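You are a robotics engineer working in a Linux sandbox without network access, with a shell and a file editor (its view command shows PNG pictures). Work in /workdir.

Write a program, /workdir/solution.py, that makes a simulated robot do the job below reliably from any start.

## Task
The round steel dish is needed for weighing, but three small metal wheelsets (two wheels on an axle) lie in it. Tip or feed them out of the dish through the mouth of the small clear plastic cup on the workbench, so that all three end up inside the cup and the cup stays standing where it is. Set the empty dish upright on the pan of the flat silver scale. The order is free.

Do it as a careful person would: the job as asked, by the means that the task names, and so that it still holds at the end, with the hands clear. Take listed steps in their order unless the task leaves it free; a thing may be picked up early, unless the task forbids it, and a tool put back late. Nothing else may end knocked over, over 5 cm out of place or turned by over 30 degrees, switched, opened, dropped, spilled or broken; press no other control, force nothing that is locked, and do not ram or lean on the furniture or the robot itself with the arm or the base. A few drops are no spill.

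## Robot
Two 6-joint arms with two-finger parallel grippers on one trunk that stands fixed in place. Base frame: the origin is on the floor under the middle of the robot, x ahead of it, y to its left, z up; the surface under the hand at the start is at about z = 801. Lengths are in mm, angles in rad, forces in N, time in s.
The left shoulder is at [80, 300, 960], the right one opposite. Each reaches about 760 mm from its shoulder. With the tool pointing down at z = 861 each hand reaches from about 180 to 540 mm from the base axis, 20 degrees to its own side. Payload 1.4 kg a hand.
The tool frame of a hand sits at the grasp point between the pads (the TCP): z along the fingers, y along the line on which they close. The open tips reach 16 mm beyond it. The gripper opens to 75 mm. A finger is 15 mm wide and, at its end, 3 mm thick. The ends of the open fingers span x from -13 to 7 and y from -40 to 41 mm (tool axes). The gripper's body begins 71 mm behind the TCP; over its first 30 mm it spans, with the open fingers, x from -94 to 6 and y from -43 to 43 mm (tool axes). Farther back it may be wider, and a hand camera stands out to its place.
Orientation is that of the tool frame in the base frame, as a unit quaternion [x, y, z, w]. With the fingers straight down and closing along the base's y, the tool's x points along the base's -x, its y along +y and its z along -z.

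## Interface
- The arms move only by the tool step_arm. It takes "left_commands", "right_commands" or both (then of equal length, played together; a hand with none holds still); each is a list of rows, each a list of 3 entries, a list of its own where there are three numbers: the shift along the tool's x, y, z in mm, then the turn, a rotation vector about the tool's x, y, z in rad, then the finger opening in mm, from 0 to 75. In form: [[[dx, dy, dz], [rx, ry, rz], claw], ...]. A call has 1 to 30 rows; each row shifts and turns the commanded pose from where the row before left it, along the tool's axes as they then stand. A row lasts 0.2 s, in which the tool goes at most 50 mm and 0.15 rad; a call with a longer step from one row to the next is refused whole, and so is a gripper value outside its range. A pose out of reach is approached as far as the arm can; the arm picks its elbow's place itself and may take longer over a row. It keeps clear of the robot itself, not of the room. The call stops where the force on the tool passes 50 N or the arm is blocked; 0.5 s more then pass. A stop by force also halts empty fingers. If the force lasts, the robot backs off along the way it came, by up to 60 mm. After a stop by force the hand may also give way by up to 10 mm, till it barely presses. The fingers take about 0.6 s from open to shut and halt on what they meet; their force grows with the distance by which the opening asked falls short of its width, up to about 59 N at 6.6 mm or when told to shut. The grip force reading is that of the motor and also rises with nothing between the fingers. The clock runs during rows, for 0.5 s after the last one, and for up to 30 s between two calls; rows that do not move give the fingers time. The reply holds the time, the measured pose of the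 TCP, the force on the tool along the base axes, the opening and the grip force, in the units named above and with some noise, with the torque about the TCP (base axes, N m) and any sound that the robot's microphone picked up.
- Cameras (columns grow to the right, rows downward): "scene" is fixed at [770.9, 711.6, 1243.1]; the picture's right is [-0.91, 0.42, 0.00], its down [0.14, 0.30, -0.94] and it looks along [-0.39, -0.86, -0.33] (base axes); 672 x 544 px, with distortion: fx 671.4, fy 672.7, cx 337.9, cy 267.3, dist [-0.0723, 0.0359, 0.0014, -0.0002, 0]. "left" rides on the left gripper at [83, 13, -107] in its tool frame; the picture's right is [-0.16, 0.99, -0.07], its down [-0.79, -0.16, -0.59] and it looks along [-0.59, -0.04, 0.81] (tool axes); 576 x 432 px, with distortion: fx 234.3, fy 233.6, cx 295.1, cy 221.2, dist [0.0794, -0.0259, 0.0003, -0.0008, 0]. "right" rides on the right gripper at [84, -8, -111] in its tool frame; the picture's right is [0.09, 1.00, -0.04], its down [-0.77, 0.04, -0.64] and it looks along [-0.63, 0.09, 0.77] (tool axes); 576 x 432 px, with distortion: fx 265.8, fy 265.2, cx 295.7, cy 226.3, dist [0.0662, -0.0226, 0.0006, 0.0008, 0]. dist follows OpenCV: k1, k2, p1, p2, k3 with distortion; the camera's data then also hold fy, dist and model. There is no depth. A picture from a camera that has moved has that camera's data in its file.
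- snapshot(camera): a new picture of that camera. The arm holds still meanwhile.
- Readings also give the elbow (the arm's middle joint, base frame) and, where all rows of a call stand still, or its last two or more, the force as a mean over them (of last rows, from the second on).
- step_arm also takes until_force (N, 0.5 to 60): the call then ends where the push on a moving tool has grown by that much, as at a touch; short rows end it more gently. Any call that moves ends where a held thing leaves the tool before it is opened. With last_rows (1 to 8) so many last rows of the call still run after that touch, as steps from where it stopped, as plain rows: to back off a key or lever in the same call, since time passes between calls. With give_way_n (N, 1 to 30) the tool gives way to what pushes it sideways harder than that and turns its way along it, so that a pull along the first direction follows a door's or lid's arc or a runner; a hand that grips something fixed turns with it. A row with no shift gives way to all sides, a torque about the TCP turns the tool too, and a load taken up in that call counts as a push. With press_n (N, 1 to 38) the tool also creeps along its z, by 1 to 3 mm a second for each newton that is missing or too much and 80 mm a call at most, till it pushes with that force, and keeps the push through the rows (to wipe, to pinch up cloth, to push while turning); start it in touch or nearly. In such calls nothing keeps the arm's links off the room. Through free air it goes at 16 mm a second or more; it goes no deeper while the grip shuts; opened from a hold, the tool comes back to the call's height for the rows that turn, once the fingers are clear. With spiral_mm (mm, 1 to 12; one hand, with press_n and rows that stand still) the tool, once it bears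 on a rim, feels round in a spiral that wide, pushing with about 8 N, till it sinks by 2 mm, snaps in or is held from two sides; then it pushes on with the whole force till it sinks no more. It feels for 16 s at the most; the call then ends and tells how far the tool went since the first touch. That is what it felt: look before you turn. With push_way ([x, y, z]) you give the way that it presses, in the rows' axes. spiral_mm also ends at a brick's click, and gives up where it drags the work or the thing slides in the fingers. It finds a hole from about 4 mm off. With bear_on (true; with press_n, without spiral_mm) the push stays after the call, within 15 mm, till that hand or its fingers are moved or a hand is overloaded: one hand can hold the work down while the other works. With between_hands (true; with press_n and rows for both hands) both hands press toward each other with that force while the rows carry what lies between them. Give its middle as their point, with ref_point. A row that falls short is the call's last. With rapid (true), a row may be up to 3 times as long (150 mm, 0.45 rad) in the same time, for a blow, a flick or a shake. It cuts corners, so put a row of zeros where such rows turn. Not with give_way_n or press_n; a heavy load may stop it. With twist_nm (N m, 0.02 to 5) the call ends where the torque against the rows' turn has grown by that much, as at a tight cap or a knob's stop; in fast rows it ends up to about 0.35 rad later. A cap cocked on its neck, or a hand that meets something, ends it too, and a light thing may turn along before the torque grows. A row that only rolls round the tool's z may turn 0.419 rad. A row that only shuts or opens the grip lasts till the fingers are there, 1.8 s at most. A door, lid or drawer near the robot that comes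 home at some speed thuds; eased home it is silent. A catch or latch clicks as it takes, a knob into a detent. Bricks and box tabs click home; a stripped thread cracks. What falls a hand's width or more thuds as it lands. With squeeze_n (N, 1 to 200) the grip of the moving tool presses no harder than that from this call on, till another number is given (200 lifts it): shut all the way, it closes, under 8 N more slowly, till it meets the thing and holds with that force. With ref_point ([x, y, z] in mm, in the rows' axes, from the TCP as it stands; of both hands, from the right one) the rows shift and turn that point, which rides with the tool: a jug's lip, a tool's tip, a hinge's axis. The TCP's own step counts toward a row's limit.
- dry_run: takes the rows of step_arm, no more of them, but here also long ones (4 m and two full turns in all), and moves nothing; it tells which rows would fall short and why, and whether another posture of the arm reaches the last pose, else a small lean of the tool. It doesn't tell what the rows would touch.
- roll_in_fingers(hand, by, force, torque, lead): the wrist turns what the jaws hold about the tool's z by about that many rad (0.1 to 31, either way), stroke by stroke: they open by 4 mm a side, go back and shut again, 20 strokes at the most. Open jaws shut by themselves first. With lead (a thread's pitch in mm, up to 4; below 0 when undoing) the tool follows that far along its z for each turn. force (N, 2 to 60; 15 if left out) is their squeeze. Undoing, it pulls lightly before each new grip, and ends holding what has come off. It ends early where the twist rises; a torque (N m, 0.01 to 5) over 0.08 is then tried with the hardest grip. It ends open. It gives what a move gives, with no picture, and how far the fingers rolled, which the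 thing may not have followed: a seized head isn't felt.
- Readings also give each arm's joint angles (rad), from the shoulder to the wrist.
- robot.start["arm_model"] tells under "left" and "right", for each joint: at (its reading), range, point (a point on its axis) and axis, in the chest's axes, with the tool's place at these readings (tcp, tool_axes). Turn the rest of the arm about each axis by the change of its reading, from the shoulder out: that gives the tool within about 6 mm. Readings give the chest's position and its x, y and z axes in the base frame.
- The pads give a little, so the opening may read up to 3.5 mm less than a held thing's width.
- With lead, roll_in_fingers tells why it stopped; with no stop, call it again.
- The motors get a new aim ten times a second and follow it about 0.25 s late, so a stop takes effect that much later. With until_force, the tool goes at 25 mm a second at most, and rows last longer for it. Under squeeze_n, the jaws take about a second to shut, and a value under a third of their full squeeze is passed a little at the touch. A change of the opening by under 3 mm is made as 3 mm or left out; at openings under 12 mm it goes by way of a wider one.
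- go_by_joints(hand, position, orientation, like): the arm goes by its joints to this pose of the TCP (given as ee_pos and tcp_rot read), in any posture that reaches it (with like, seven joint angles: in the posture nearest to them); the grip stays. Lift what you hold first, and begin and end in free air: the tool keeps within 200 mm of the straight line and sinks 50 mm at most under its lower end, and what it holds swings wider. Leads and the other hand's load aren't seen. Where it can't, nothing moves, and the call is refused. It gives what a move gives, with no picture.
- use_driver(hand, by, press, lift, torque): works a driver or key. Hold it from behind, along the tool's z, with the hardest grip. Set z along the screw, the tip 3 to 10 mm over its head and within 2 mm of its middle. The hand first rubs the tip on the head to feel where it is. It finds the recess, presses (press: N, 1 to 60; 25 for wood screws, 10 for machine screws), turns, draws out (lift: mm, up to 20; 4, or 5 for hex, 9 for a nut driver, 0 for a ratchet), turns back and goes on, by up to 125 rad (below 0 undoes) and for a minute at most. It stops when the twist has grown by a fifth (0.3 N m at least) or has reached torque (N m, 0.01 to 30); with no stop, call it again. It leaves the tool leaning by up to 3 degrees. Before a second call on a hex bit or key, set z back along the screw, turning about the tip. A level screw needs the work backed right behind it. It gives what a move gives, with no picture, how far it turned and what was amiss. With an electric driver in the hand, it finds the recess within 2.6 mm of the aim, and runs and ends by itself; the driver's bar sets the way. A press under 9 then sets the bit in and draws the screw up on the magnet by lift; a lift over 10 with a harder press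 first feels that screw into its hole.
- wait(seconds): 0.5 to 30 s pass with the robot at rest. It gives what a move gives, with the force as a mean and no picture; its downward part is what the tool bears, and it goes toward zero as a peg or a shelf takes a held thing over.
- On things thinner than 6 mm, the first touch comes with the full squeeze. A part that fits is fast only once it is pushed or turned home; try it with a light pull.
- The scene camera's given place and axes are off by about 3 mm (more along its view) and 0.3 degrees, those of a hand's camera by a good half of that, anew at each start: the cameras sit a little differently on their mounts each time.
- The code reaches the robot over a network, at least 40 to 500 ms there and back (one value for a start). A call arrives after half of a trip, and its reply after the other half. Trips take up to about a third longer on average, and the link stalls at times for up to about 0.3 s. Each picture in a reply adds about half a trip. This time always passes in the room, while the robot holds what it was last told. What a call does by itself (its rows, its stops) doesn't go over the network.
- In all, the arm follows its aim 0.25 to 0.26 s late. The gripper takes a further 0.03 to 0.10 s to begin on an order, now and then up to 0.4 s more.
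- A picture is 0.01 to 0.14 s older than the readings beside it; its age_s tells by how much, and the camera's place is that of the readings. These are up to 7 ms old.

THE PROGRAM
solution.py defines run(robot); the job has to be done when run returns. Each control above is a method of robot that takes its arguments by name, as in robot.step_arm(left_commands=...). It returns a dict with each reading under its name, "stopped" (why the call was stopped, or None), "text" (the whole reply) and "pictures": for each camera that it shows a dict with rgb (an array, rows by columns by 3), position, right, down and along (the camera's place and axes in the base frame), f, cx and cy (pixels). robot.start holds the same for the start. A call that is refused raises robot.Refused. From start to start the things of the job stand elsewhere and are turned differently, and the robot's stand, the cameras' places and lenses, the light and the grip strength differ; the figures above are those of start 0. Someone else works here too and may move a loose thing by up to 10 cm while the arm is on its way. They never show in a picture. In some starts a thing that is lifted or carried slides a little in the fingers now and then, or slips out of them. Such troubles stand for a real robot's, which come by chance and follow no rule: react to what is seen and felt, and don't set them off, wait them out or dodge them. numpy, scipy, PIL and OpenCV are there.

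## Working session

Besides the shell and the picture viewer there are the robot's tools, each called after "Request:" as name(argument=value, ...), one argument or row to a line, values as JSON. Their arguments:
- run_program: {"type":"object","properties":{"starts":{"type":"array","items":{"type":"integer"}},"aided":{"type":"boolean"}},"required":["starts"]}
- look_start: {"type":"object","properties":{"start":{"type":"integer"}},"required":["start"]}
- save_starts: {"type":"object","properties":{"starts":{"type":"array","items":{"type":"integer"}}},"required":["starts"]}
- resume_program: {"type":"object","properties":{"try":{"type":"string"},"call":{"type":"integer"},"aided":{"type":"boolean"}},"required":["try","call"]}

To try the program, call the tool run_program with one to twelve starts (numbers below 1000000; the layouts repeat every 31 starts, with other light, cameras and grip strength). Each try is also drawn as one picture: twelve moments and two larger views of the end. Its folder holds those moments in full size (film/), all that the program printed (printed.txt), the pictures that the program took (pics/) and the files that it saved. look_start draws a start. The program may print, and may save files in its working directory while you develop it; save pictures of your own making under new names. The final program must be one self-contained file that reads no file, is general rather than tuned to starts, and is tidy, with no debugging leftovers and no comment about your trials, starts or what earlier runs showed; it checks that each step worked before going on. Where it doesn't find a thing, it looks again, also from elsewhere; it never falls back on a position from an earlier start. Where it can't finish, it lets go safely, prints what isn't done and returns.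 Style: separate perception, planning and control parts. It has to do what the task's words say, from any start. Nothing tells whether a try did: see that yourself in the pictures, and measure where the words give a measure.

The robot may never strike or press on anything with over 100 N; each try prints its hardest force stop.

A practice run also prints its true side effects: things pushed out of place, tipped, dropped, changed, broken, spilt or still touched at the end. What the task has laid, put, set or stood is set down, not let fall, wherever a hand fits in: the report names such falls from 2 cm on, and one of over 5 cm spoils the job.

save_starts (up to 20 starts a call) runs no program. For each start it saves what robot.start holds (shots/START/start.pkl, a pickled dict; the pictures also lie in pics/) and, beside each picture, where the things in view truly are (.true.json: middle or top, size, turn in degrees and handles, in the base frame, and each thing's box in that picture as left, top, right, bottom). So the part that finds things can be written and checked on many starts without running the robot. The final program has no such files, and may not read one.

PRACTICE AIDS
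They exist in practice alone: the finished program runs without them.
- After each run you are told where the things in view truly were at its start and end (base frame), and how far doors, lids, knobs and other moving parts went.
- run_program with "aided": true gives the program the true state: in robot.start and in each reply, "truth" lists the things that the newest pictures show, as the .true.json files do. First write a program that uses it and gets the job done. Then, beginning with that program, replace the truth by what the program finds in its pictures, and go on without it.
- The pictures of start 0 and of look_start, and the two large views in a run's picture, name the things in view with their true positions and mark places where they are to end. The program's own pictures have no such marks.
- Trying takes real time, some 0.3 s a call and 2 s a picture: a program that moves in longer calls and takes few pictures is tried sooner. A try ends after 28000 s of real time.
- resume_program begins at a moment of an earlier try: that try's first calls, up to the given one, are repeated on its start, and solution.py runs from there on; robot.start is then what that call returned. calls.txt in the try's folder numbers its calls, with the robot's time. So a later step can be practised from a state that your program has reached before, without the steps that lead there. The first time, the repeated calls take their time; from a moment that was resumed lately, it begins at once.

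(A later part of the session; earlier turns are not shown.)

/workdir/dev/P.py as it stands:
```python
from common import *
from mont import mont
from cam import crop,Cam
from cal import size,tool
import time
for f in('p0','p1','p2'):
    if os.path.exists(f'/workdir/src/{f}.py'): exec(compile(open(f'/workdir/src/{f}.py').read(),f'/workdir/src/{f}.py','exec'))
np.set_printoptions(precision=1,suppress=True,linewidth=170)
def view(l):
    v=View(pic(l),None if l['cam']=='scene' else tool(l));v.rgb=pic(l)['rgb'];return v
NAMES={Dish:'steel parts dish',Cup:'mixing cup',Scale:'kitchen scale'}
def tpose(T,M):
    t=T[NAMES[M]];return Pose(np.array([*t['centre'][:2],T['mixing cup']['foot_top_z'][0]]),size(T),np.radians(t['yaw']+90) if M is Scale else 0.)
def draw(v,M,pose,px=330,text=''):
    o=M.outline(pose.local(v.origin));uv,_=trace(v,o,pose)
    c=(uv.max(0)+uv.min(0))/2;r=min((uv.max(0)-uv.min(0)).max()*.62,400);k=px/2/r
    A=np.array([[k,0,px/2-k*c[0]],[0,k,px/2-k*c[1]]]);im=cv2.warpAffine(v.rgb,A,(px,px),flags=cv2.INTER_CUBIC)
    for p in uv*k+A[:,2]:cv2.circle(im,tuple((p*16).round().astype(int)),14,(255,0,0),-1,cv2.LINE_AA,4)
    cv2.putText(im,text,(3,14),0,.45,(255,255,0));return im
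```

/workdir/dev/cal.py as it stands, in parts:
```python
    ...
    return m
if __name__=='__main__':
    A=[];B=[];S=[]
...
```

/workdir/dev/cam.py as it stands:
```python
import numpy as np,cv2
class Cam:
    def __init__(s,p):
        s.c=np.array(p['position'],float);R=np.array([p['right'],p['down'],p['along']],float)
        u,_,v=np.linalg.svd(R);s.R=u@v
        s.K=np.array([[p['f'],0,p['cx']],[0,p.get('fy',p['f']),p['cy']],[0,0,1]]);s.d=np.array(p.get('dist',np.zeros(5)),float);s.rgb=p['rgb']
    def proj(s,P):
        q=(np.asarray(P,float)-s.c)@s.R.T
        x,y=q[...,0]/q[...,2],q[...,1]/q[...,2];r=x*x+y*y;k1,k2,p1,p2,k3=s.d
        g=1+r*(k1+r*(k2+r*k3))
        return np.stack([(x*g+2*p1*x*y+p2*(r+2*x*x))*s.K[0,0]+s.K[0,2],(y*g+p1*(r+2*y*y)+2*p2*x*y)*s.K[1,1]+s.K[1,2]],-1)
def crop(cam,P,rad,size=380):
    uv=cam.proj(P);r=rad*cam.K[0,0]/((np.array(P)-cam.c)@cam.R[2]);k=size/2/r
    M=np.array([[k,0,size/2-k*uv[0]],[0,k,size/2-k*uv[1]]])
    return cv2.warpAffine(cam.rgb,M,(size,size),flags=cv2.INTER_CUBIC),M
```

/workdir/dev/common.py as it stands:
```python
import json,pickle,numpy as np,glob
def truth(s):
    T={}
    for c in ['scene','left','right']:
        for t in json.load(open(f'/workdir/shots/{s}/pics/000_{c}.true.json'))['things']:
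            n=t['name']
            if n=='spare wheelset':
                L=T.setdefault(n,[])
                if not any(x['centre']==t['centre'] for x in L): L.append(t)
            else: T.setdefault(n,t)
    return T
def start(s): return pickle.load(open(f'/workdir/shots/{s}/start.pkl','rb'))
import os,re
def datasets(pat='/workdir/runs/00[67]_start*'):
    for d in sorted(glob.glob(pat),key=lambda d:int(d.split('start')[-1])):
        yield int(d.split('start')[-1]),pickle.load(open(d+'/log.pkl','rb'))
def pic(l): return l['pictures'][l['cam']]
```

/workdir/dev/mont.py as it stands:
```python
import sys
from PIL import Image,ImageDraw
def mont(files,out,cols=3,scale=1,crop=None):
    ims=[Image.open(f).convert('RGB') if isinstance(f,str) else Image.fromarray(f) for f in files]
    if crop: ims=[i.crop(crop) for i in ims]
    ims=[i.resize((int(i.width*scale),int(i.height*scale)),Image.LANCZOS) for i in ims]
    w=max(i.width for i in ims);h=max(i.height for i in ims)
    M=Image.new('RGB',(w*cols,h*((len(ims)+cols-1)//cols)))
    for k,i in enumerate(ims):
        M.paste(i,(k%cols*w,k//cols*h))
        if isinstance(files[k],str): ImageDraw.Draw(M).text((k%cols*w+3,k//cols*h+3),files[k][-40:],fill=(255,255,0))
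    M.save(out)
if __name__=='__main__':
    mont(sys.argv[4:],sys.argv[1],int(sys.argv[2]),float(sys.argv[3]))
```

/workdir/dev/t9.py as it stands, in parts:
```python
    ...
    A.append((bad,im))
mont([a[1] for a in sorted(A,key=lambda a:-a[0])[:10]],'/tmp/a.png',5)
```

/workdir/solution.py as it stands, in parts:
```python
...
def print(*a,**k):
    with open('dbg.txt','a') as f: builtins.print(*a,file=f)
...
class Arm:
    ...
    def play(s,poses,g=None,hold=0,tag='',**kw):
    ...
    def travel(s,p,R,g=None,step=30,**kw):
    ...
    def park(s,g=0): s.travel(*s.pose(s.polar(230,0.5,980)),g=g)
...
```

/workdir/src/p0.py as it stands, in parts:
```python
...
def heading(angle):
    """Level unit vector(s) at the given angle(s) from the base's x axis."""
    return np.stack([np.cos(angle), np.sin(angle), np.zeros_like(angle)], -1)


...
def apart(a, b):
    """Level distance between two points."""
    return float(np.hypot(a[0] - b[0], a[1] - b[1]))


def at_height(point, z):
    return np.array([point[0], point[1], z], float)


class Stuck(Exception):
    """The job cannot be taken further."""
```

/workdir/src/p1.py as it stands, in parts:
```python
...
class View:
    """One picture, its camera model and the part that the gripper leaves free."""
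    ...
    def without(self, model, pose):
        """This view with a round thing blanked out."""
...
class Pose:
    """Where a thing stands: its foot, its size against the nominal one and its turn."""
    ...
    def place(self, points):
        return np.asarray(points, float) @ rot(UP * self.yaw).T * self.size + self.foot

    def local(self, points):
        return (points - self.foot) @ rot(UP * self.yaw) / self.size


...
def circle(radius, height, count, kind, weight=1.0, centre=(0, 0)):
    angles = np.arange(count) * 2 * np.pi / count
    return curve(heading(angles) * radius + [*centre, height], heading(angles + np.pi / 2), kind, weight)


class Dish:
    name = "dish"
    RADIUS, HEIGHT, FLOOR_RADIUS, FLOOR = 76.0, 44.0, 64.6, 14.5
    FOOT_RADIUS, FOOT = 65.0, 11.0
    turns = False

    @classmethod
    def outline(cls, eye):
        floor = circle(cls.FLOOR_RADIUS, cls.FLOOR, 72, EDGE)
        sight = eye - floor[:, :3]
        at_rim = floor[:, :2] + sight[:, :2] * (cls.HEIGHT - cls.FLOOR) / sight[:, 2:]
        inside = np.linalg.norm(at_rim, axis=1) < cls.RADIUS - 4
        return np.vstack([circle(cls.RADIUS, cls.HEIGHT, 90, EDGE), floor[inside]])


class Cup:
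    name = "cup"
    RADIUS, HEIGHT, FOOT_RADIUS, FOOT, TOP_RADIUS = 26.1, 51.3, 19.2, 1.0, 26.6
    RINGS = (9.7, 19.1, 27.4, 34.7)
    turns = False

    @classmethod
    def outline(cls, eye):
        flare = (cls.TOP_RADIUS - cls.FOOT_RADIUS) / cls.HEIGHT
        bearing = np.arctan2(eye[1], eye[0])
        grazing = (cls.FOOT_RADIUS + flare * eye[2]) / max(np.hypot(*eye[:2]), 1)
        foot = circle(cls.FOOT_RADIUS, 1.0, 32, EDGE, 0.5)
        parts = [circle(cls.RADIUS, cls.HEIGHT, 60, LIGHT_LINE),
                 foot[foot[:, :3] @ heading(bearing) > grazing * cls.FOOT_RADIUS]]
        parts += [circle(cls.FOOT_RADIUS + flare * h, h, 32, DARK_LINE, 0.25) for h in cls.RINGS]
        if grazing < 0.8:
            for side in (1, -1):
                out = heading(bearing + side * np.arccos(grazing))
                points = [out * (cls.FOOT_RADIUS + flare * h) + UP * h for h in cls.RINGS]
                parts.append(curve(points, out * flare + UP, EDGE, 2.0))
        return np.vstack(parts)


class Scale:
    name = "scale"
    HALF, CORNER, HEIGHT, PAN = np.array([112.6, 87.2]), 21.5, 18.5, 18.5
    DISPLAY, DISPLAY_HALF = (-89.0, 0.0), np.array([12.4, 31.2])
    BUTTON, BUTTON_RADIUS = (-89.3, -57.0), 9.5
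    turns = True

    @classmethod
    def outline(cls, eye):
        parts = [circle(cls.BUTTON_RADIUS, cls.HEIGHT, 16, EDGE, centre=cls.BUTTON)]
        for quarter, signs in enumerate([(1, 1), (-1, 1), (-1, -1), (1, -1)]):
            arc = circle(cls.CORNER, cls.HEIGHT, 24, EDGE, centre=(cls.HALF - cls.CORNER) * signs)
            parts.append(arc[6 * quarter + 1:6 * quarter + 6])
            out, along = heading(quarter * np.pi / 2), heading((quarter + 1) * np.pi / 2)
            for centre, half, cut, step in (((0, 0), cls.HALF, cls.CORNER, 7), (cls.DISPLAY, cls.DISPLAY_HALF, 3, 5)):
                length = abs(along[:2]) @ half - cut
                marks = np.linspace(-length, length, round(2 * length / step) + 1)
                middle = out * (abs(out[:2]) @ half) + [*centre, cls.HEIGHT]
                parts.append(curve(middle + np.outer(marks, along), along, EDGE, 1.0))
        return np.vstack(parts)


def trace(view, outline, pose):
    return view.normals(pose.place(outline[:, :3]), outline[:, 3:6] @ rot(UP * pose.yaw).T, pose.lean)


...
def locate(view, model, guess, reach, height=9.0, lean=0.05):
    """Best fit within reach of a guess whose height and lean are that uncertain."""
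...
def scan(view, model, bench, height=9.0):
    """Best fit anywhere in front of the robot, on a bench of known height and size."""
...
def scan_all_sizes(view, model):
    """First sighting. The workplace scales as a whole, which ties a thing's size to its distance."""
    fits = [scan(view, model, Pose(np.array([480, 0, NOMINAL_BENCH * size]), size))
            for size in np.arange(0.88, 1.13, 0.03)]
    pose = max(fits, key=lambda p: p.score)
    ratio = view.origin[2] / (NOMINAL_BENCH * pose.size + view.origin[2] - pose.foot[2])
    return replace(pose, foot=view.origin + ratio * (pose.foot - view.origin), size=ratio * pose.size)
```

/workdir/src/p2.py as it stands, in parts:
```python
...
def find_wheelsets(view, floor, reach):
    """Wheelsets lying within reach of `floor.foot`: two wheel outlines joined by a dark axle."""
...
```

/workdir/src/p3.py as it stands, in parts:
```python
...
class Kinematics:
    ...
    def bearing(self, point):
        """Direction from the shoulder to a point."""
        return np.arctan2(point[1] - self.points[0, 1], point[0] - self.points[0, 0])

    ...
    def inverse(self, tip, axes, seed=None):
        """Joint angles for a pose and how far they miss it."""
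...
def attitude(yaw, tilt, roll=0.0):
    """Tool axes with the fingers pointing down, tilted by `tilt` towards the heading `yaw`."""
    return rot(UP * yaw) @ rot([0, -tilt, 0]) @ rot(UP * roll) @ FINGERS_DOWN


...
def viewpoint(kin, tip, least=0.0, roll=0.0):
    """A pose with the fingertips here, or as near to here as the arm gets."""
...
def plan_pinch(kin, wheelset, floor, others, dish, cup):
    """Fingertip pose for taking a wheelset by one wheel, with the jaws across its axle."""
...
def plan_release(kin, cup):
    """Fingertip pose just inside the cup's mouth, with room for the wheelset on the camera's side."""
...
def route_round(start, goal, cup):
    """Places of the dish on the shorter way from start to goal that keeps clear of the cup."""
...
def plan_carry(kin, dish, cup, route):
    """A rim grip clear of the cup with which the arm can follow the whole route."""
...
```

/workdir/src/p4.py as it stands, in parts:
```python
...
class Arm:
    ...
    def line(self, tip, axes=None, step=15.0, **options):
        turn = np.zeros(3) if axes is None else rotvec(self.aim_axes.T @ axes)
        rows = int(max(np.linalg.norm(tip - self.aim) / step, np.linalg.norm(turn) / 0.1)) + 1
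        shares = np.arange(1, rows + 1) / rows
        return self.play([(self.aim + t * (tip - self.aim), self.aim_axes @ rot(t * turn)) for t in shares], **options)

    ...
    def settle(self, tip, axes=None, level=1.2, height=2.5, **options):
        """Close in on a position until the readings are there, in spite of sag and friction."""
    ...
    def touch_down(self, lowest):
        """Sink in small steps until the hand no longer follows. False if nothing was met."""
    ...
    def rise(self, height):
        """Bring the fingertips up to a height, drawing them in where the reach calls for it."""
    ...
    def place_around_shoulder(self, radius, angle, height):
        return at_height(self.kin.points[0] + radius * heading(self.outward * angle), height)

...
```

```bash
cd /workdir/src; python - <<'E'
p='/workdir/src/p1.py';s=open(p).read()
s=s.replace('    name = "dish"\n','    name, pass_mark = "dish", 0.64\n').replace('    name = "cup"\n','    name, pass_mark = "cup", 0.48\n').replace('    name = "scale"\n','    name, pass_mark = "scale", 0.48\n')
open(p,'w').write(s)
E
cat > p5.py <<'E'


class Lookout:
    """Finds the things and keeps where each hand last saw them."""

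    def __init__(self, robot, arms):
        self.robot, self.arms = robot, arms
        self.bench = None       # a thing on the bench, for the bench's height and the common size
        self.latest = {}        # model -> pose, by any camera
        self.close = {}         # (arm, model) -> pose, in that arm's own readings

    def take_turn(self, arm):
        for other in self.arms:
            if other is not arm:
                other.park()

    def clear_height(self):
        return SAFE_HEIGHT if self.bench is None else self.bench.foot[2] + Cup.HEIGHT * self.bench.size + 30

    def scene(self):
        return View(self.robot.snapshot(camera="scene")["pictures"]["scene"])

    def overviews(self, first):
        """Pictures of the bench from ever more places."""
        yield self.scene()
        if not first.parked:
            first.park()
            yield self.scene()
        for arm in sorted(self.arms, key=lambda a: a is not first):
            self.take_turn(arm)
            for radius, angle, roll in ((430, -0.3, 0), (450, -0.7, 0), (470, -0.4, -1.0), (520, -0.8, 1.0), (430, 0.1, 0)):
                tip = arm.place_around_shoulder(radius, angle, SAFE_HEIGHT + 10)
                arm.travel(*viewpoint(arm.kin, tip, roll=roll * arm.outward), rest=1)
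                yield arm.view()

    def sightings(self, arm, model):
        """Places where a thing may be: where it last was, then what further pictures show."""
        if model in self.latest:
            yield self.guess(arm, model)
        for view in self.overviews(arm):
            if self.bench is None:
                pose = scan_all_sizes(view, model)
            else:
                pose = scan(view, model, self.bench, 9.0 if view.on_hand or model is Dish else 2.0)
            if pose.score > model.pass_mark:
                yield replace(pose, lean=(0.0, 0.0))

    def rough(self, arm, model):
        for pose in self.sightings(arm, model):
            return self.latest.setdefault(model, pose)
        raise Stuck(f"the {model.name} was not found")

    def guess(self, arm, model):
        own, latest = self.close.get((arm, model)), self.latest[model]
        return own if own and apart(own.foot, latest.foot) < 30 else replace(latest, lean=(0.0, 0.0))

    def find(self, arm, view, model, guess):
        """A thing's pose in a hand's picture: first close to the guess, then farther round it."""
        pose = locate(view, model, guess, 25)
        if pose.score < model.pass_mark + 0.12:
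            pose = max(pose, locate(view, model, guess, 115), key=lambda p: p.score)
        if pose.score < model.pass_mark:
            return None
        self.close[arm, model] = self.latest[model] = pose
        return pose

    def inspect(self, arm, model):
        """Bring a hand over a thing and measure it from there."""
        beyond, above, tilt = {Dish: (20, 105, 0), Cup: (0, 100, 0.2), Scale: (30, 190, 0)}[model]
        for sighting in self.sightings(arm, model):
            guess = sighting
            for _ in range(3):
                self.take_turn(arm)
                arm.rise(self.clear_height())
                tip = guess.foot + beyond * heading(arm.kin.bearing(guess.foot))
                arm.travel(*viewpoint(arm.kin, at_height(tip, max(tip[2] + above, self.clear_height())), tilt), rest=1)
                view = arm.view()
                pose = self.find(arm, view, model, guess)
                if pose is None:
                    break
                first, self.bench = self.bench is None, self.bench or sighting
                if apart(pose.foot, guess.foot) < 30 and not first:
                    return pose, view
                guess = pose
        raise Stuck(f"the {model.name} was not found")


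class Job:
    WHEELSETS = 3

    def __init__(self, robot):
        self.arms = [Arm(robot, "left"), Arm(robot, "right")]
        self.lookout = Lookout(robot, self.arms)
        self.fed = 0
        self.weighed = False

    def nearest_arm(self, *points):
        return min(self.arms, key=lambda arm: max(apart(point, arm.kin.points[0]) for point in points))

    def run(self):
        for arm in self.arms:
            arm.park()
        left = self.arms[0]
        self.lookout.inspect(left, Dish)
        self.lookout.rough(left, Cup)
        self.feed_wheelsets()
        self.weigh_dish()

    # ----- wheelsets -----

    def feed_wheelsets(self):
        for _ in range(6):
            arm = self.nearest_arm(self.lookout.latest[Dish].foot, self.lookout.latest[Cup].foot)
            arm.opening = 75.0
            dish, view = self.lookout.inspect(arm, Dish)
            found = wheelsets_in(view, dish)
            if not found:
                return
            if self.pick(arm, found[0], found[1:], dish) and self.release(arm):
                self.fed += 1

    def pick(self, arm, wheelset, others, dish):
        cup = self.lookout.guess(arm, Cup)
        plan = plan_pinch(arm.kin, wheelset, floor_of(dish), others, dish, cup)
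        if plan is None:
            return False
        arm.travel(plan[0] + 42 * UP, plan[1], opening=55.0, rest=1)
        view = arm.view()
        dish = self.lookout.find(arm, view, Dish, dish)
        found = sorted(wheelsets_in(view, dish) if dish else [], key=lambda w: apart(w.centre, wheelset.centre))
        if not found or apart(found[0].centre, wheelset.centre) > 12:
            return False
        plan = plan_pinch(arm.kin, found[0], floor_of(dish), found[1:], dish, cup)
        if plan is None:
            return False
        tip, axes = plan
        arm.travel(at_height(tip, arm.aim[2]), axes, opening=WHEEL_OPENING)
        arm.settle(tip + 16 * UP)
        arm.settle(tip + 6 * UP, level=2)
        arm.touch_down(tip[2] - 10)
        arm.line(arm.aim + 5 * UP, opening=0.0, rest=6, squeeze_n=20)
        if arm.gap > 1:
            arm.line(at_height(arm.aim, dish.place(UP * Cup.HEIGHT)[2] + 38), step=12)
        else:
            arm.line(arm.aim + 50 * UP)
        return arm.gap > 1

    def release(self, arm):
        cup, _ = self.lookout.inspect(arm, Cup)
        for _ in range(5):
            plan = plan_release(arm.kin, cup)
            if plan is None:
                raise Stuck("the cup is out of reach")
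            if arm.gap < 1:
                return False
            arm.settle(plan[0] + 30 * UP, plan[1], rest=1)
            seen = self.lookout.find(arm, arm.view(), Cup, cup)
            if seen and apart(seen.foot, cup.foot) < 4:
                break
            cup = seen or self.lookout.inspect(arm, Cup)[0]
        else:
            raise Stuck("the hand could not be lined up with the cup")
        tip = plan[0] + seen.foot - cup.foot
        arm.settle(tip + 20 * UP, level=1.0)
        arm.settle(tip + 10 * UP, step=8)
        arm.settle(tip, step=8)
        self.lookout.find(arm, arm.view(), Cup, seen)
        held = arm.gap > 1
        arm.play([], RELEASE_OPENING, rest=4)
        arm.line(arm.aim + 25 * UP, step=8)
        arm.line(arm.aim + 30 * UP)
        arm.view()
        return held

    # ----- dish -----

    def weigh_dish(self):
        look = self.lookout
        for _ in range(5):
            placer = self.nearest_arm(look.rough(self.arms[1], Scale).foot)
            scale, view = look.inspect(placer, Scale)
            pan = pan_of(scale)
            if apart(look.latest[Dish].foot, pan) < 60:
                dish = look.find(placer, view, Dish, look.guess(placer, Dish))
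                if dish and apart(dish.foot, pan) < 15:
                    self.weighed = True
                    return
            dish, cup = look.latest[Dish], look.latest[Cup]
            route = route_round(dish.foot, pan, cup)
            other = next(arm for arm in self.arms if arm is not placer)
            if plan_carry(placer.kin, dish, cup, route):
                self.carry(placer, pan, True)
            elif plan_carry(other.kin, dish, cup, route):
                self.carry(other, pan, True)
            else:
                stop = next(foot for foot in route if apart(foot, placer.kin.points[0]) < 630)
                self.carry(other, at_height(stop, dish.foot[2]), False)

    def carry(self, arm, goal, onto_scale):
        look = self.lookout
        arm.opening = 75.0
        cup, _ = look.inspect(arm, Cup)
        dish, _ = look.inspect(arm, Dish)
        route = route_round(dish.foot, goal, cup)
        grip = plan_carry(arm.kin, dish, cup, route)
        if grip is None:
            return
        tip, axes = grip.pose(arm.kin, dish.foot, dish)
        arm.travel(tip - 30 * axes[:, 2] + 35 * UP, axes, opening=RIM_OPENING, rest=1)
        seen = look.find(arm, arm.view(), Dish, dish)
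        if seen is None or apart(seen.foot, dish.foot) > 25:
            return
        dish = seen
        tip, axes = grip.pose(arm.kin, dish.foot, dish)
        arm.settle(tip - 32 * axes[:, 2], axes)
        look.find(arm, arm.view(), Dish, dish)
        arm.settle(tip - 12 * axes[:, 2])
        arm.settle(tip)
        arm.play([], 0.0, rest=6, squeeze_n=200)
        look.find(arm, arm.view(), Dish, dish)
        height = dish.foot[2] + Scale.HEIGHT + 30
        arm.line(arm.aim + (height - dish.foot[2]) * UP, step=8)
        look.find(arm, arm.view(), Dish, replace(dish, foot=dish.foot + arm.tip - tip))
        arm.play([grip.pose(arm.kin, at_height(foot, height), dish) for foot in route_round(dish.foot, goal, cup)], rest=1)
        tip, axes = grip.pose(arm.kin, goal, dish)
        view = arm.view()
        held = look.find(arm, view, Dish, replace(dish, foot=goal + arm.tip - tip))
        if onto_scale and held:
            look.find(arm, view.without(Dish, held), Scale, look.guess(arm, Scale))
        look.scene()
        arm.settle(tip + 10 * UP)
        arm.touch_down(tip[2] - 15)
        arm.view()
        arm.line(arm.aim + 4 * UP, opening=RIM_OPENING, rest=4)
        arm.line(arm.aim - 35 * axes[:, 2] + 10 * UP, step=10)
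        arm.line(arm.aim + 30 * UP)
        look.close[arm, Dish] = look.latest[Dish] = replace(dish, foot=goal)


def floor_of(dish):
    return replace(dish, foot=dish.place(UP * Dish.FLOOR))


def pan_of(scale):
    return scale.place([Scale.PAN, 0, Scale.HEIGHT])


def wheelsets_in(view, dish):
    return [w for w in find_wheelsets(view, floor_of(dish), Dish.FLOOR_RADIUS - 2) if w.score > 0.033]


def run(robot):
    job = Job(robot)
    try:
        job.run()
    except (Stuck, robot.Refused) as trouble:
        print(f"Stopped: {trouble}")
    for arm in job.arms:
        arm.park()
    print(job.fed, job.weighed)
E
cd ../dev; cat > hook.py <<'E'


# ---- dev hooks ----
import pickle, time, sys, traceback
np.set_printoptions(precision=1, suppress=True, linewidth=200)
LOG = []
CALLS = [0]
def dbg(*a):
    with open('dbg.txt', 'a') as f: print(*a, file=f)
def who():
    return '<'.join(f.name for f in traceback.extract_stack()[::-1][2:5] if f.name not in ('run', '_run', 'w'))
def hook(owner, name, after):
    old = getattr(owner, name) if owner else globals()[name]
    def w(*a, **k):
        r = old(*a, **k); after(r, *a, **k); return r
    setattr(owner, name, w) if owner else globals().__setitem__(name, w)
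def fp(p): return None if p is None else f'{p.foot} s{p.size:.3f} yaw{np.degrees(p.yaw):.0f} lean{np.degrees(p.lean)} sc{p.score:.2f}'
hook(Arm, 'play', lambda r, s, *a, **k: dbg('  ', s.side[0], f'c{CALLS[0]}', f"t{s.reply['clock']:.0f}", who(), s.tip, 'err', s.tip - s.aim, 'tilt%.0f' % np.degrees(np.arccos(-s.axes[2, 2])), 'F', np.round(s.reply[s.side + '_contact_force']), 'gap', s.gap, '' if r else 'STOP ' + str(s.reply['stopped']) + str([v for k, v in s.reply.items() if 'out of reach' in k]), *[f'SOUND {v}' for k, v in s.reply.items() if ('sound' in k or 'heard' in k) and v]))
hook(Lookout, 'find', lambda r, s, arm, view, model, *a, **k: (dbg('find', model.name, fp(r)), LOG[-1].setdefault('fits', []).append((model.name, r and r.__dict__))))
hook(None, 'scan_all_sizes', lambda r, *a: dbg('scan_all', fp(r)))
hook(None, 'scan', lambda r, v, m, *a: len(a) > 1 and dbg('scan', m.name, fp(r)))
hook(None, 'find_wheelsets', lambda r, v, fl, reach, *a: (dbg('wheelsets', *[f'{w.centre[:2]} y{np.degrees(w.yaw):.0f} {w.score * 1000:.0f};' for w in r[:4]]), LOG[-1].setdefault('floors', []).append((fl.__dict__, reach))))
hook(None, 'plan_carry', lambda r, *a: dbg('plan_carry', r))
class Spy:
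    def __init__(s, r): s.r = r; s.start = r.start; s.Refused = r.Refused; s.last = r.start
    def step_arm(s, **k):
        CALLS[0] += 1; s.last = s.r.step_arm(**k); return s.last
    def wait(s, **k):
        CALLS[0] += 1; s.last = s.r.wait(**k); return s.last
    def snapshot(s, camera):
        CALLS[0] += 1; r = s.r.snapshot(camera=camera)
        p = dict(r['pictures'][camera]); p['rgb'] = cv2.imencode('.png', p['rgb'])[1]
        LOG.append(dict(cam=camera, tag=who(), call=CALLS[0], pictures={camera: p}, truth=r.get('truth', []), read={k: v for k, v in s.last.items() if k not in ('truth', 'pictures', 'arm_model')}))
        short = {'spare wheelset': 'w', 'mixing cup': 'cup', 'steel parts dish': 'dish', 'kitchen scale': 'scale'}
        dbg('PIC', len(LOG) - 1, camera, f'c{CALLS[0]}', who(), *[short[t['name']] + str([int(x) for x in t['centre']]).replace(' ', '') + (f"^{t['tilt']}" if t['tilt'] else '') for t in r.get('truth', []) if t['name'] in short])
        return r
_run = run
def run(robot):
    t = time.process_time()
    try: _run(Spy(robot))
    except Exception: dbg(traceback.format_exc()); raise
    finally: pickle.dump(LOG, open('log.pkl', 'wb')); dbg('cpu', time.process_time() - t)
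E
cat > build.sh <<'E'
#!/bin/sh
cd /workdir; cat src/p[0-9].py > solution.py
[ "$1" = final ] || cat dev/hook.py >> solution.py
python -c "import ast;ast.parse(open('solution.py').read())"
E
chmod +x build.sh; ./build.sh
```

```text
(no output)
```

Request:
run_program(
  starts=[0,5],
  aided=true,
)

```text
start 0: the program ran to its end; ended at 306 s after 183 calls; force stops 0; side effects: none; picture: runs/008_start0/film.png
truly, at the start (base frame, mm): spare wheelset middle [487.0, 180.0, 821.0], turned -81.0 degrees; mixing cup middle [431.0, -22.0, 827.0], turned -16.0 degrees; spare wheelset middle [496.0, 123.0, 821.0], turned -81.0 degrees; spare wheelset middle [451.0, 145.0, 821.0], turned -81.0 degrees; steel parts dish middle [476.0, 149.0, 823.0], turned -81.0 degrees; kitchen scale pan top [489.0, -273.0, 820.0], turned -102.0 degrees; kitchen scale tare button middle [372.0, -306.0, 821.0], slid to -0.0 (shut 0.0, open 2.0); kitchen scale middle [471.0, -269.0, 810.0], turned -102.0 degrees; soldering iron cord middle [707.0, -239.0, 805.0]; sound decoder middle [742.0, 458.0, 863.0], turned -75.0 degrees; motor flywheel middle [741.0, 460.0, 847.0], turned to 0.0 degrees (shut 0.0, open 360.0); locomotive chassis middle [742.0, 455.0, 842.0], turned -75.0 degrees; wire harness middle [732.0, 502.0, 879.0], turned to -0.0 degrees (shut -100.0, open 0.0); harness socket middle [731.0, 508.0, 893.0], turned to -25.0 degrees (shut -25.0, open 90.0); front truck middle [724.0, 524.0, 829.0], turned to -0.0 degrees (shut 0.0, open 4.0); soldering iron middle [778.0, -121.0, 840.0], turned 2.0 degrees
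truly, at the end (base frame, mm): spare wheelset middle [425.0, -23.0, 811.0], turned -170.0 degrees; mixing cup middle [431.0, -25.0, 827.0], turned -16.0 degrees; spare wheelset middle [439.0, -21.0, 811.0], turned -156.0 degrees; steel parts dish middle [476.0, 149.0, 823.0], turned -81.0 degrees; kitchen scale pan top [489.0, -273.0, 820.0], turned -102.0 degrees; kitchen scale tare button middle [372.0, -306.0, 821.0], slid to -0.0 (shut 0.0, open 2.0); kitchen scale middle [471.0, -269.0, 810.0], turned -102.0 degrees; steel probe middle [654.0, 413.0, 804.0], turned -82.0 degrees
truly, parts that move: kitchen scale tare button slides from 0 (shut) to 2 (open) mm: -0 at the start, -0 to -0 on the way, -0 at the end; motor flywheel turns from 0 (shut) to 360 (open) degrees: 0 at the start, 0 to 0 on the way, 0 at the end; wire harness turns from -100 (shut) to 0 (open) degrees: -0 at the start, -0 to -0 on the way, -0 at the end; harness socket turns from -25 (shut) to 90 (open) degrees: -25 at the start, -25 to -25 on the way, -25 at the end; front truck turns from 0 (shut) to 4 (open) degrees: -0 at the start, -0 to -0 on the way, -0 at the end; rear coupler turns from 0 (shut) to 18 (open) degrees: -0 at the start, -0 to -0 on the way, -0 at the end; rear truck turns from 0 (shut) to 4 (open) degrees: 0 at the start, 0 to 0 on the way, 0 at the end; second stand right roller turns from 0 (shut) to 360 (open) degrees: 0.1 at the start, 0.1 to 0.1 on the way, 0.1 at the end
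Stopped: the scale was not found
3 False

start 5: the program ran to its end; ended at 360 s after 208 calls; force stops 0; side effects: none; picture: runs/008_start5/film.png
truly, at the start (base frame, mm): spare wheelset middle [563.0, 201.0, 840.0], turned -86.0 degrees; mixing cup middle [426.0, 66.0, 846.0], turned 76.0 degrees; spare wheelset middle [568.0, 142.0, 840.0], turned -86.0 degrees; spare wheelset middle [523.0, 169.0, 840.0], turned -86.0 degrees; steel parts dish middle [550.0, 171.0, 841.0], turned -86.0 degrees; kitchen scale pan top [538.0, -270.0, 838.0], turned -93.0 degrees; kitchen scale tare button middle [427.0, -323.0, 839.0], slid to -0.0 (shut 0.0, open 2.0); kitchen scale middle [520.0, -270.0, 829.0], turned -93.0 degrees; soldering iron cord middle [777.0, -234.0, 824.0]
truly, at the end (base frame, mm): spare wheelset middle [432.0, 72.0, 829.0], turned 37.0 degrees; mixing cup middle [424.0, 67.0, 846.0], turned 75.0 degrees; spare wheelset middle [423.0, 72.0, 831.0], turned -139.0 degrees; spare wheelset middle [419.0, 62.0, 829.0], turned -127.0 degrees; steel parts dish middle [550.0, 171.0, 841.0], turned -86.0 degrees; kitchen scale pan top [538.0, -270.0, 838.0], turned -93.0 degrees; kitchen scale tare button middle [427.0, -323.0, 839.0], slid to -0.0 (shut 0.0, open 2.0); kitchen scale middle [520.0, -270.0, 829.0], turned -93.0 degrees
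truly, parts that move: kitchen scale tare button slides from 0 (shut) to 2 (open) mm: -0 at the start, -0 to -0 on the way, -0 at the end; front truck turns from 0 (shut) to 4 (open) degrees: -0 at the start, -0 to -0 on the way, -0 at the end; rear truck turns from 0 (shut) to 4 (open) degrees: 0 at the start, 0 to 0 on the way, 0 at the end; motor flywheel turns from 0 (shut) to 360 (open) degrees: 0 at the start, 0 to 0 on the way, 0 at the end; wire harness turns from -100 (shut) to 0 (open) degrees: -0 at the start, -0 to -0 on the way, -0 at the end; rear coupler turns from 0 (shut) to 18 (open) degrees: 0 at the start, 0 to 0 on the way, 0 at the end; second stand right roller turns from 0 (shut) to 360 (open) degrees: 0.1 at the start, 0.1 to 0.1 on the way, 0.1 at the end; harness socket turns from -25 (shut) to 90 (open) degrees: -25 at the start, -25 to -25 on the way, -25 at the end
Stopped: the scale was not found
3 False
```

```bash
cd /workdir; head -62 runs/008_start5/dbg.txt | cut -c1-170; cat > dev/show.py <<'E'
from P import *
import sys
def load(run):
    L=pickle.load(open(glob.glob(f'/workdir/runs/*{run}/log.pkl')[-1],'rb'))
    for l in L: pic(l)['rgb']=cv2.imdecode(pic(l)['rgb'],1)
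    return L
MODELS={m.name:m for m in(Dish,Cup,Scale)}
def over(l,i=''):
    v=view(l);im=v.rgb.copy()
    for n,p in l.get('fits',[]):
        if p:
            p=Pose(**p);uv,_=trace(v,MODELS[n].outline(p.local(v.origin)),p)
            for q in uv[:60 if n=='cup' else None:2]:cv2.circle(im,tuple((q*16).round().astype(int)),10,(255,0,0),-1,cv2.LINE_AA,4)
    cv2.putText(im,f"{i} {l['tag']}",(3,16),0,.55,(255,255,0));return im
if __name__=='__main__':
    A=[]
    for a in sys.argv[1:]:
        if 'start' in a:L=load(a)
        else:A.append(over(L[int(a)],a))
    mont(A,'/tmp/a.png',min(3,len(A)),.9)
E
grep -A1 "PIC.*weigh" runs/008_start[05]/dbg.txt | cut -c1-150 | head -12; grep "scan scale" runs/008_start5/dbg.txt
```

```text
   l c1 t2 line<rise [397.8 295.6 947.1] err [-0.9 -1.1 -7.6] tilt1 F [-4.  1. -3.] gap 74.9 
   l c2 t4 travel<park [260.5 410.5 979.7] err [-1.2  0.4 -0.3] tilt1 F [3. 0. 2.] gap 74.9 
   r c3 t6 line<rise [ 397.8 -303.   949.4] err [ 0.8  0.1 -5.8] tilt1 F [-1. -0. -2.] gap 74.9 
   r c4 t8 travel<park [ 262.8 -411.1  978.2] err [ 1.  -0.7 -1.8] tilt0 F [ 4. -4.  3.] gap 74.9 
PIC 0 scene c5 scene<overviews<sightings w[563,201,840] cup[426,66,846] w[568,142,840] w[523,169,840] dish[550,171,841] scale[520,-270,829]
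scan_all [554.2 170.  823.7] s1.028 yaw0 lean[ 0. -0.] sc0.84
   l c6 t16 travel<inspect [575.  167.7 964.8] err [1.4 2.9 4.8] tilt26 F [ 1. -1.  2.] gap 74.9 
PIC 1 left c7 view<inspect w[563,201,840] cup[426,66,846] w[568,142,840] w[523,169,840] dish[550,171,841] scale[520,-270,829]
find dish [575.9 155.1 834.1] s1.028 yaw0 lean[-2.2 -4.5] sc0.87
   l c8 t19 travel<inspect [593.8 153.  942.5] err [-1.3  3.3  3.5] tilt27 F [-7.  2. -2.] gap 74.9 
PIC 2 left c9 view<inspect w[563,201,840] cup[426,66,846] w[568,142,840] w[523,169,840] dish[550,171,841] scale[520,-270,829]
find dish [571.3 155.3 833.9] s1.028 yaw0 lean[-3.4 -7.8] sc0.91
PIC 3 scene c10 scene<overviews<sightings w[563,201,840] cup[426,66,846] w[568,142,840] w[523,169,840] dish[550,171,841] scale[520,-270,829]
scan cup [332.5  89.2 824. ] s1.028 yaw-0 lean[-0.  0.] sc0.33
   l c11 t22 travel<rise [596.4 150.8 967.7] err [1.3 1.1 0.7] tilt30 F [-8.  3. -2.] gap 74.9 
   l c12 t26 travel<park [263.  411.2 981.2] err [1.3 1.  1.2] tilt0 F [5. 2. 2.] gap 74.9 
PIC 4 scene c13 scene<overviews<sightings w[563,201,840] cup[426,66,846] w[568,142,840] w[523,169,840] dish[550,171,841] scale[520,-270,829]
scan cup [428.9  63.3 822.6] s1.028 yaw0 lean[ 0. -0.] sc0.67
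   l c14 t31 travel<inspect [591.8 153.1 944.6] err [1.3 3.2 5.7] tilt26 F [-5.  1. -0.] gap 74.9 
PIC 5 left c15 view<inspect<feed_wheelsets w[563,201,840] cup[426,66,846] w[568,142,840] w[523,169,840] dish[550,171,841] scale[520,-270,829]
find dish [576.9 154.7 834.7] s1.028 yaw0 lean[-3.4 -7.5] sc0.89
wheelsets [592.3 184. ] y5 123; [548.4 152.4] y5 83; [593.9 124.6] y0 65;
   l c16 t34 travel<pick [598.9 184.4 885.7] err [-1.6 -0.4 -7.6] tilt24 F [ 8. -1.  1.] gap 55.0 
PIC 6 left c17 view<pick<feed_wheelsets w[563,201,840] cup[426,66,846] w[568,142,840] w[523,169,840] dish[550,171,841] scale[520,-270,829]
find dish [569.5 160.2 832.5] s1.028 yaw-0 lean[-2.3 -7.5] sc0.92
wheelsets [585.7 190.3] y5 149; [544.1 157.9] y5 80; [589.6 131.7] y10 61; [618.9 199.5] y130 14;
   l c18 t37 travel<pick [592.2 190.6 885.7] err [-1.7 -0.4 -7.6] tilt24 F [ 1. -1. -1.] gap 25.0 
   l c19 t38 line<settle [594.  190.7 869.9] err [-1.6 -0.8 -3. ] tilt24 F [ 7. -1.  2.] gap 25.0 
   l c20 t39 line<settle [592.2 190.7 862.2] err [-3.3 -1.1 -5.9] tilt24 F [ 4. -1.  1.] gap 25.0 
   l c21 t40 line<settle [594.6 190.  867.1] err [-2.6 -2.1 -4. ] tilt24 F [-9.  2. -2.] gap 25.0 
   l c22 t41 line<settle [595.7 190.8 858.7] err [-0.8 -2.2 -0.5] tilt24 F [ 9. -2.  2.] gap 25.0 
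   l c23 t42 line<settle [594.1 191.3 852.7] err [-0.6 -1.9 -3. ] tilt24 F [-1. -0.  0.] gap 25.0 
   l c24 t43 line<settle [594.1 191.2 852.9] err [-0.4 -1.6 -5.3] tilt24 F [ 1. -0. -1.] gap 25.0 
   l c25 t44 line<touch_down [593.9 191.  852. ] err [-0.6 -1.8 -3.7] tilt24 F [ 7. -2.  2.] gap 25.0 
   l c26 t46 line<touch_down [594.  191.2 851.6] err [-0.5 -1.6 -1.6] tilt24 F [ 7. -1.  2.] gap 25.0 
   l c27 t48 line<pick [593.2 192.  851.8] err [-1.3 -0.8 -6.4] tilt24 F [ 7. -2.  1.] gap 10.3 
   l c28 t50 line<pick [592.  193.2 923.9] err [-2.5  0.3  0.6] tilt25 F [-13.   3.  -4.] gap 10.3 
   l c29 t53 travel<inspect [430.4  63.8 917.5] err [ 1.4  0.4 -5.1] tilt11 F [ 5. -4.  1.] gap 10.3 
PIC 7 left c30 view<inspect<release w[417,89,917]^13 cup[426,66,846] w[568,142,840] w[524,169,840] dish[550,171,841] scale[520,-270,829]
find cup [428.2  47.3 823.7] s1.028 yaw0 lean[-4.2 -5.1] sc0.66
   l c31 t55 line<settle [428.9  47.5 899.9] err [-0.3  2.3 -3.4] tilt23 F [ 7. -4.  1.] gap 10.3 
   l c32 t57 line<settle [429.2  47.  899.4] err [-1.7  3.6 -2.2] tilt23 F [-0.  0. -1.] gap 10.3 
   l c33 t58 line<settle [429.7  46.7 900.1] err [-2.7  4.7 -1.6] tilt23 F [-2.  2. -1.] gap 10.3 
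   l c34 t59 line<settle [430.   46.2 900. ] err [-3.3  5.2  0.1] tilt23 F [-3.  2. -1.] gap 10.3 
PIC 8 left c35 view<release<feed_wheelsets w[418,74,891]^1 cup[426,66,846] w[568,142,840] w[524,169,840] dish[550,171,841] scale[520,-270,829]
find cup [427.2  46.  829.1] s1.028 yaw0 lean[-4.5 -5.7] sc0.67
   l c36 t61 line<settle [433.6  41.9 898.8] err [0.6 2.9 5.3] tilt24 F [-2.  2.  0.] gap 10.3 
   l c37 t62 line<settle [429.1  44.4 888.2] err [ 0.1  3.1 -0.1] tilt23 F [-1.  1.  1.] gap 10.3 
   l c38 t63 line<settle [428.2  45.7 889.4] err [-1.3  4.5 -4.3] tilt23 F [-1.  1. -2.] gap 10.3 
   l c39 t64 line<settle [430.2  43.9 894.9] err [-0.7  4.2 -3. ] tilt23 F [-2.  2. -2.] gap 10.3 
   l c40 t65 line<settle [431.1  42.3 890.2] err [0.8 2.2 3.6] tilt24 F [ 3. -2.  2.] gap 10.3 
   l c41 t66 line<settle [429.   44.  882.6] err [0.1 2.  2.6] tilt24 F [ 1. -2.  2.] gap 10.3 
   l c42 t68 line<settle [431.2  42.  878.6] err [ 1.7 -0.3  7.7] tilt24 F [-1.  1.  2.] gap 10.3 
   l c43 t69 line<settle [429.7  45.2 870.5] err [1.8 0.7 4.6] tilt24 F [-0.  0.  2.] gap 10.3 
   l c44 t70 line<settle [428.7  44.  870.9] err [0.8 0.5 1.8] tilt24 F [0. 1. 0.] gap 10.3 
   l c45 t71 line<settle [427.6  46.  870.7] err [-1.2  2.2 -1. ] tilt24 F [-2.  2. -2.] gap 10.3 
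   l c46 t72 line<settle [431.1  43.7 877.3] err [0.2 1.7 2.7] tilt24 F [-4.  2. -0.] gap 10.3 
   l c47 t73 line<settle [430.9  43.  876.9] err [1.5 0.4 6. ] tilt24 F [ 1. -0.  2.] gap 10.3 
PIC 9 left c48 view<release<feed_wheelsets w[419,71,868]^1 cup[425,66,846] w[568,142,840] w[524,169,840] dish[550,171,841] scale[520,-270,829]
find cup [428.2  45.5 827. ] s1.028 yaw0 lean[-3.9 -5.1] sc0.70
   l c49 t76 release<feed_wheelsets [430.9  42.6 876.8] err [1.5 0.1 5.9] tilt24 F [1. 1. 2.] gap 16.3 
   l c50 t78 line<release [427.   45.6 887.7] err [-2.5  3.  -8.2] tilt23 F [-2.  2. -3.] gap 16.3 
runs/008_start0/dbg.txt:PIC 28 right c145 view<inspect<weigh_dish w[425,-23,811]^25 cup[431,-25,827] w[439,-21,811]^116 w[434,-29,811]^117 dish[476,14
runs/008_start0/dbg.txt-find scale None
--
runs/008_start0/dbg.txt:PIC 30 right c148 view<inspect<weigh_dish w[425,-23,811]^25 cup[431,-25,827] w[439,-21,811]^116 w[434,-29,811]^117 dish[476,14
runs/008_start0/dbg.txt-find scale None
--
runs/008_start0/dbg.txt:PIC 32 right c152 view<inspect<weigh_dish w[425,-23,811]^25 cup[431,-25,827] w[439,-21,811]^116 w[434,-29,811]^117 dish[476,14
runs/008_start0/dbg.txt-find scale None
--
runs/008_start0/dbg.txt:PIC 38 right c164 view<inspect<weigh_dish w[425,-23,811]^25 cup[431,-25,827] w[439,-21,811]^116 w[434,-29,811]^117 dish[476,14
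runs/008_start0/dbg.txt-find scale None
--
scan scale [ 534.5 -256.2  827.6] s1.028 yaw-2 lean[-0.  0.] sc0.60
scan scale [ 534.5 -256.5  827.9] s1.028 yaw-2 lean[-0.  0.] sc0.70
scan scale [ 534.4 -256.4  827.5] s1.028 yaw-2 lean[-0.  0.] sc0.61
scan scale [ 527.1 -271.9  811.8] s1.028 yaw-1 lean[-0.2  1.2] sc0.76
scan scale [487.3 202.8 826.7] s1.028 yaw1 lean[-1.8  2.3] sc0.40
scan scale [272.2 -48.  817.7] s1.028 yaw1 lean[-1.9  1. ] sc0.32
scan scale [496.4 154.1 813.7] s1.028 yaw19 lean[-0.5  1.5] sc0.40
scan scale [ 520.1 -268.1  815.1] s1.028 yaw-1 lean[-0.5  1.9] sc0.86
scan scale [ 564.8 -304.8  827.9] s1.028 yaw-4 lean[ 0.7 -3. ] sc0.47
scan scale [ 278.3 -137.4  816.8] s1.028 yaw-1 lean[-0.4 -0.6] sc0.46
scan scale [292.1   8.4 827.3] s1.028 yaw-3 lean[ 0.4 -2. ] sc0.38
scan scale [ 540.7 -313.2  824.5] s1.028 yaw-4 lean[-0.7 -2. ] sc0.38
scan scale [528.  158.4 824.4] s1.028 yaw-2 lean[-0.2  0.2] sc0.35
```

```bash
cd /workdir/dev; grep "PIC" ../runs/008_start5/dbg.txt | grep -m2 weigh | cut -c1-40; python show.py 008_start0 28 008_start5 6 7 8 9 10
```

```text
PIC 30 right c175 view<inspect<weigh_dis
PIC 32 right c178 view<inspect<weigh_dis
```

View /tmp/a.png

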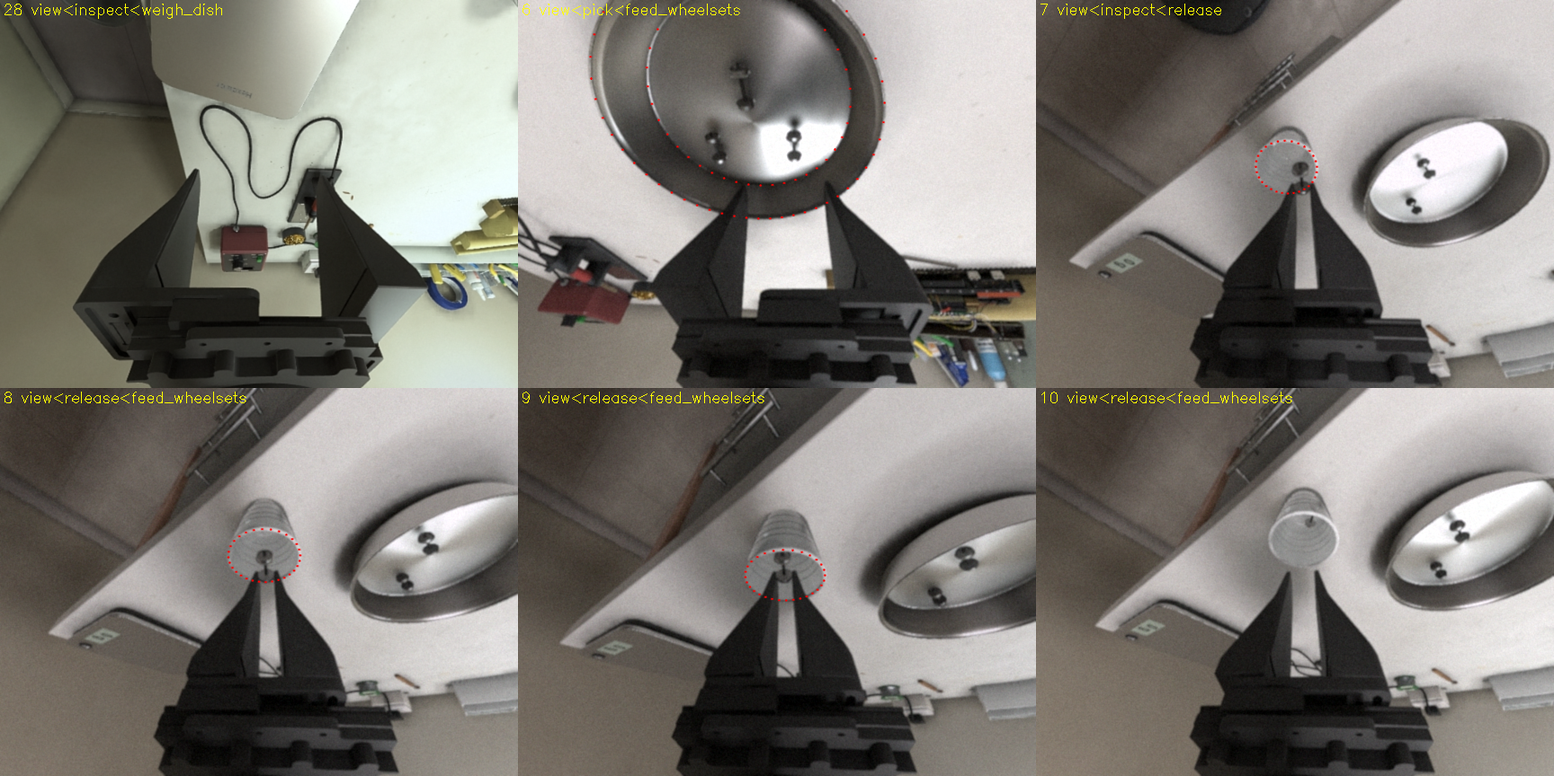

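```bash
cd /workdir; cat src/p[0-4].py > solution.py; cat >> solution.py <<'E'
import pickle
def run(robot):
    A=Arm(robot,'left');A.park();rng=np.random.default_rng(1);L=[]
    for r,tilt in((430,.2),(520,.35)):
      for rep in range(12):
        tip=A.place_around_shoulder(r,0.15,930);ax=attitude(A.kin.bearing(tip),tilt)
        A.travel(tip+[0,-40,10],ax);A.travel(tip,ax)
        rows=[1,3,6][rep%3]
        for k in range(9):
            d=np.r_[rng.normal(0,1.5,2),-rng.choice([0,2,4,8,12])]
            q=lambda:np.array(A.reply['left_joint angles'])[A.kin.used]
            st=lambda:np.r_[A.aim,A.tip,A.kin.inverse(A.aim,A.aim_axes,q())[0],A.kin.inverse(A.tip,A.axes,q())[0]]
            a=st();A.play([(A.aim+d*(i+1)/rows,A.aim_axes) for i in range(rows)]);L.append((rows,k,a,st()))
    pickle.dump(L,open('m.pkl','wb'))
E
```

```text
(no output)
```

Request:
run_program(
  starts=[10],
  aided=true,
)

```text
start 10: the program ran to its end; ended at 351 s after 265 calls; force stops 0; side effects: none; picture: runs/009_start10/film.png
truly, at the start (base frame, mm): spare wheelset middle [496.0, 214.0, 738.0], turned -82.0 degrees; mixing cup middle [384.0, 103.0, 744.0], turned -2.0 degrees; spare wheelset middle [503.0, 163.0, 738.0], turned -82.0 degrees; spare wheelset middle [463.0, 184.0, 738.0], turned -82.0 degrees; steel parts dish middle [486.0, 187.0, 740.0], turned -82.0 degrees; kitchen scale pan top [514.0, -198.0, 737.0], turned -70.0 degrees; kitchen scale middle [498.0, -204.0, 728.0], turned -70.0 degrees; kitchen scale tare button middle [441.0, -280.0, 738.0], slid to -0.0 (shut 0.0, open 2.0)
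truly, at the end (base frame, mm): spare wheelset middle [496.0, 214.0, 738.0], turned -82.0 degrees; mixing cup middle [384.0, 103.0, 744.0], turned -2.0 degrees; spare wheelset middle [503.0, 163.0, 738.0], turned -82.0 degrees; spare wheelset middle [463.0, 184.0, 738.0], turned -82.0 degrees; steel parts dish middle [486.0, 187.0, 740.0], turned -82.0 degrees; kitchen scale pan top [514.0, -198.0, 737.0], turned -70.0 degrees; steel probe middle [620.0, 412.0, 723.0], turned -100.0 degrees; sound decoder middle [720.0, 462.0, 776.0], turned -71.0 degrees; motor flywheel middle [719.0, 464.0, 761.0], turned to 0.0 degrees (shut 0.0, open 360.0); locomotive chassis middle [721.0, 459.0, 757.0], turned -71.0 degrees; front truck middle [700.0, 520.0, 745.0], turned to -0.0 degrees (shut 0.0, open 4.0); roller stand middle [697.0, 531.0, 729.0], turned -71.0 degrees; boxed speaker middle [798.0, 450.0, 774.0], turned -73.0 degrees; locomotive shell middle [774.0, 506.0, 780.0], turned -73.0 degrees; wedge foam cradle middle [763.0, 503.0, 744.0]; kitchen scale middle [498.0, -204.0, 728.0], turned -70.0 degrees
truly, parts that move: kitchen scale tare button slides from 0 (shut) to 2 (open) mm: -0 at the start, -0 to -0 on the way, -0 at the end; harness socket turns from -25 (shut) to 90 (open) degrees: -25 at the start, -25 to -25 on the way, -25 at the end; motor flywheel turns from 0 (shut) to 360 (open) degrees: 0 at the start, 0 to 0 on the way, 0 at the end; front truck turns from 0 (shut) to 4 (open) degrees: -0 at the start, -0 to -0 on the way, -0 at the end
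```

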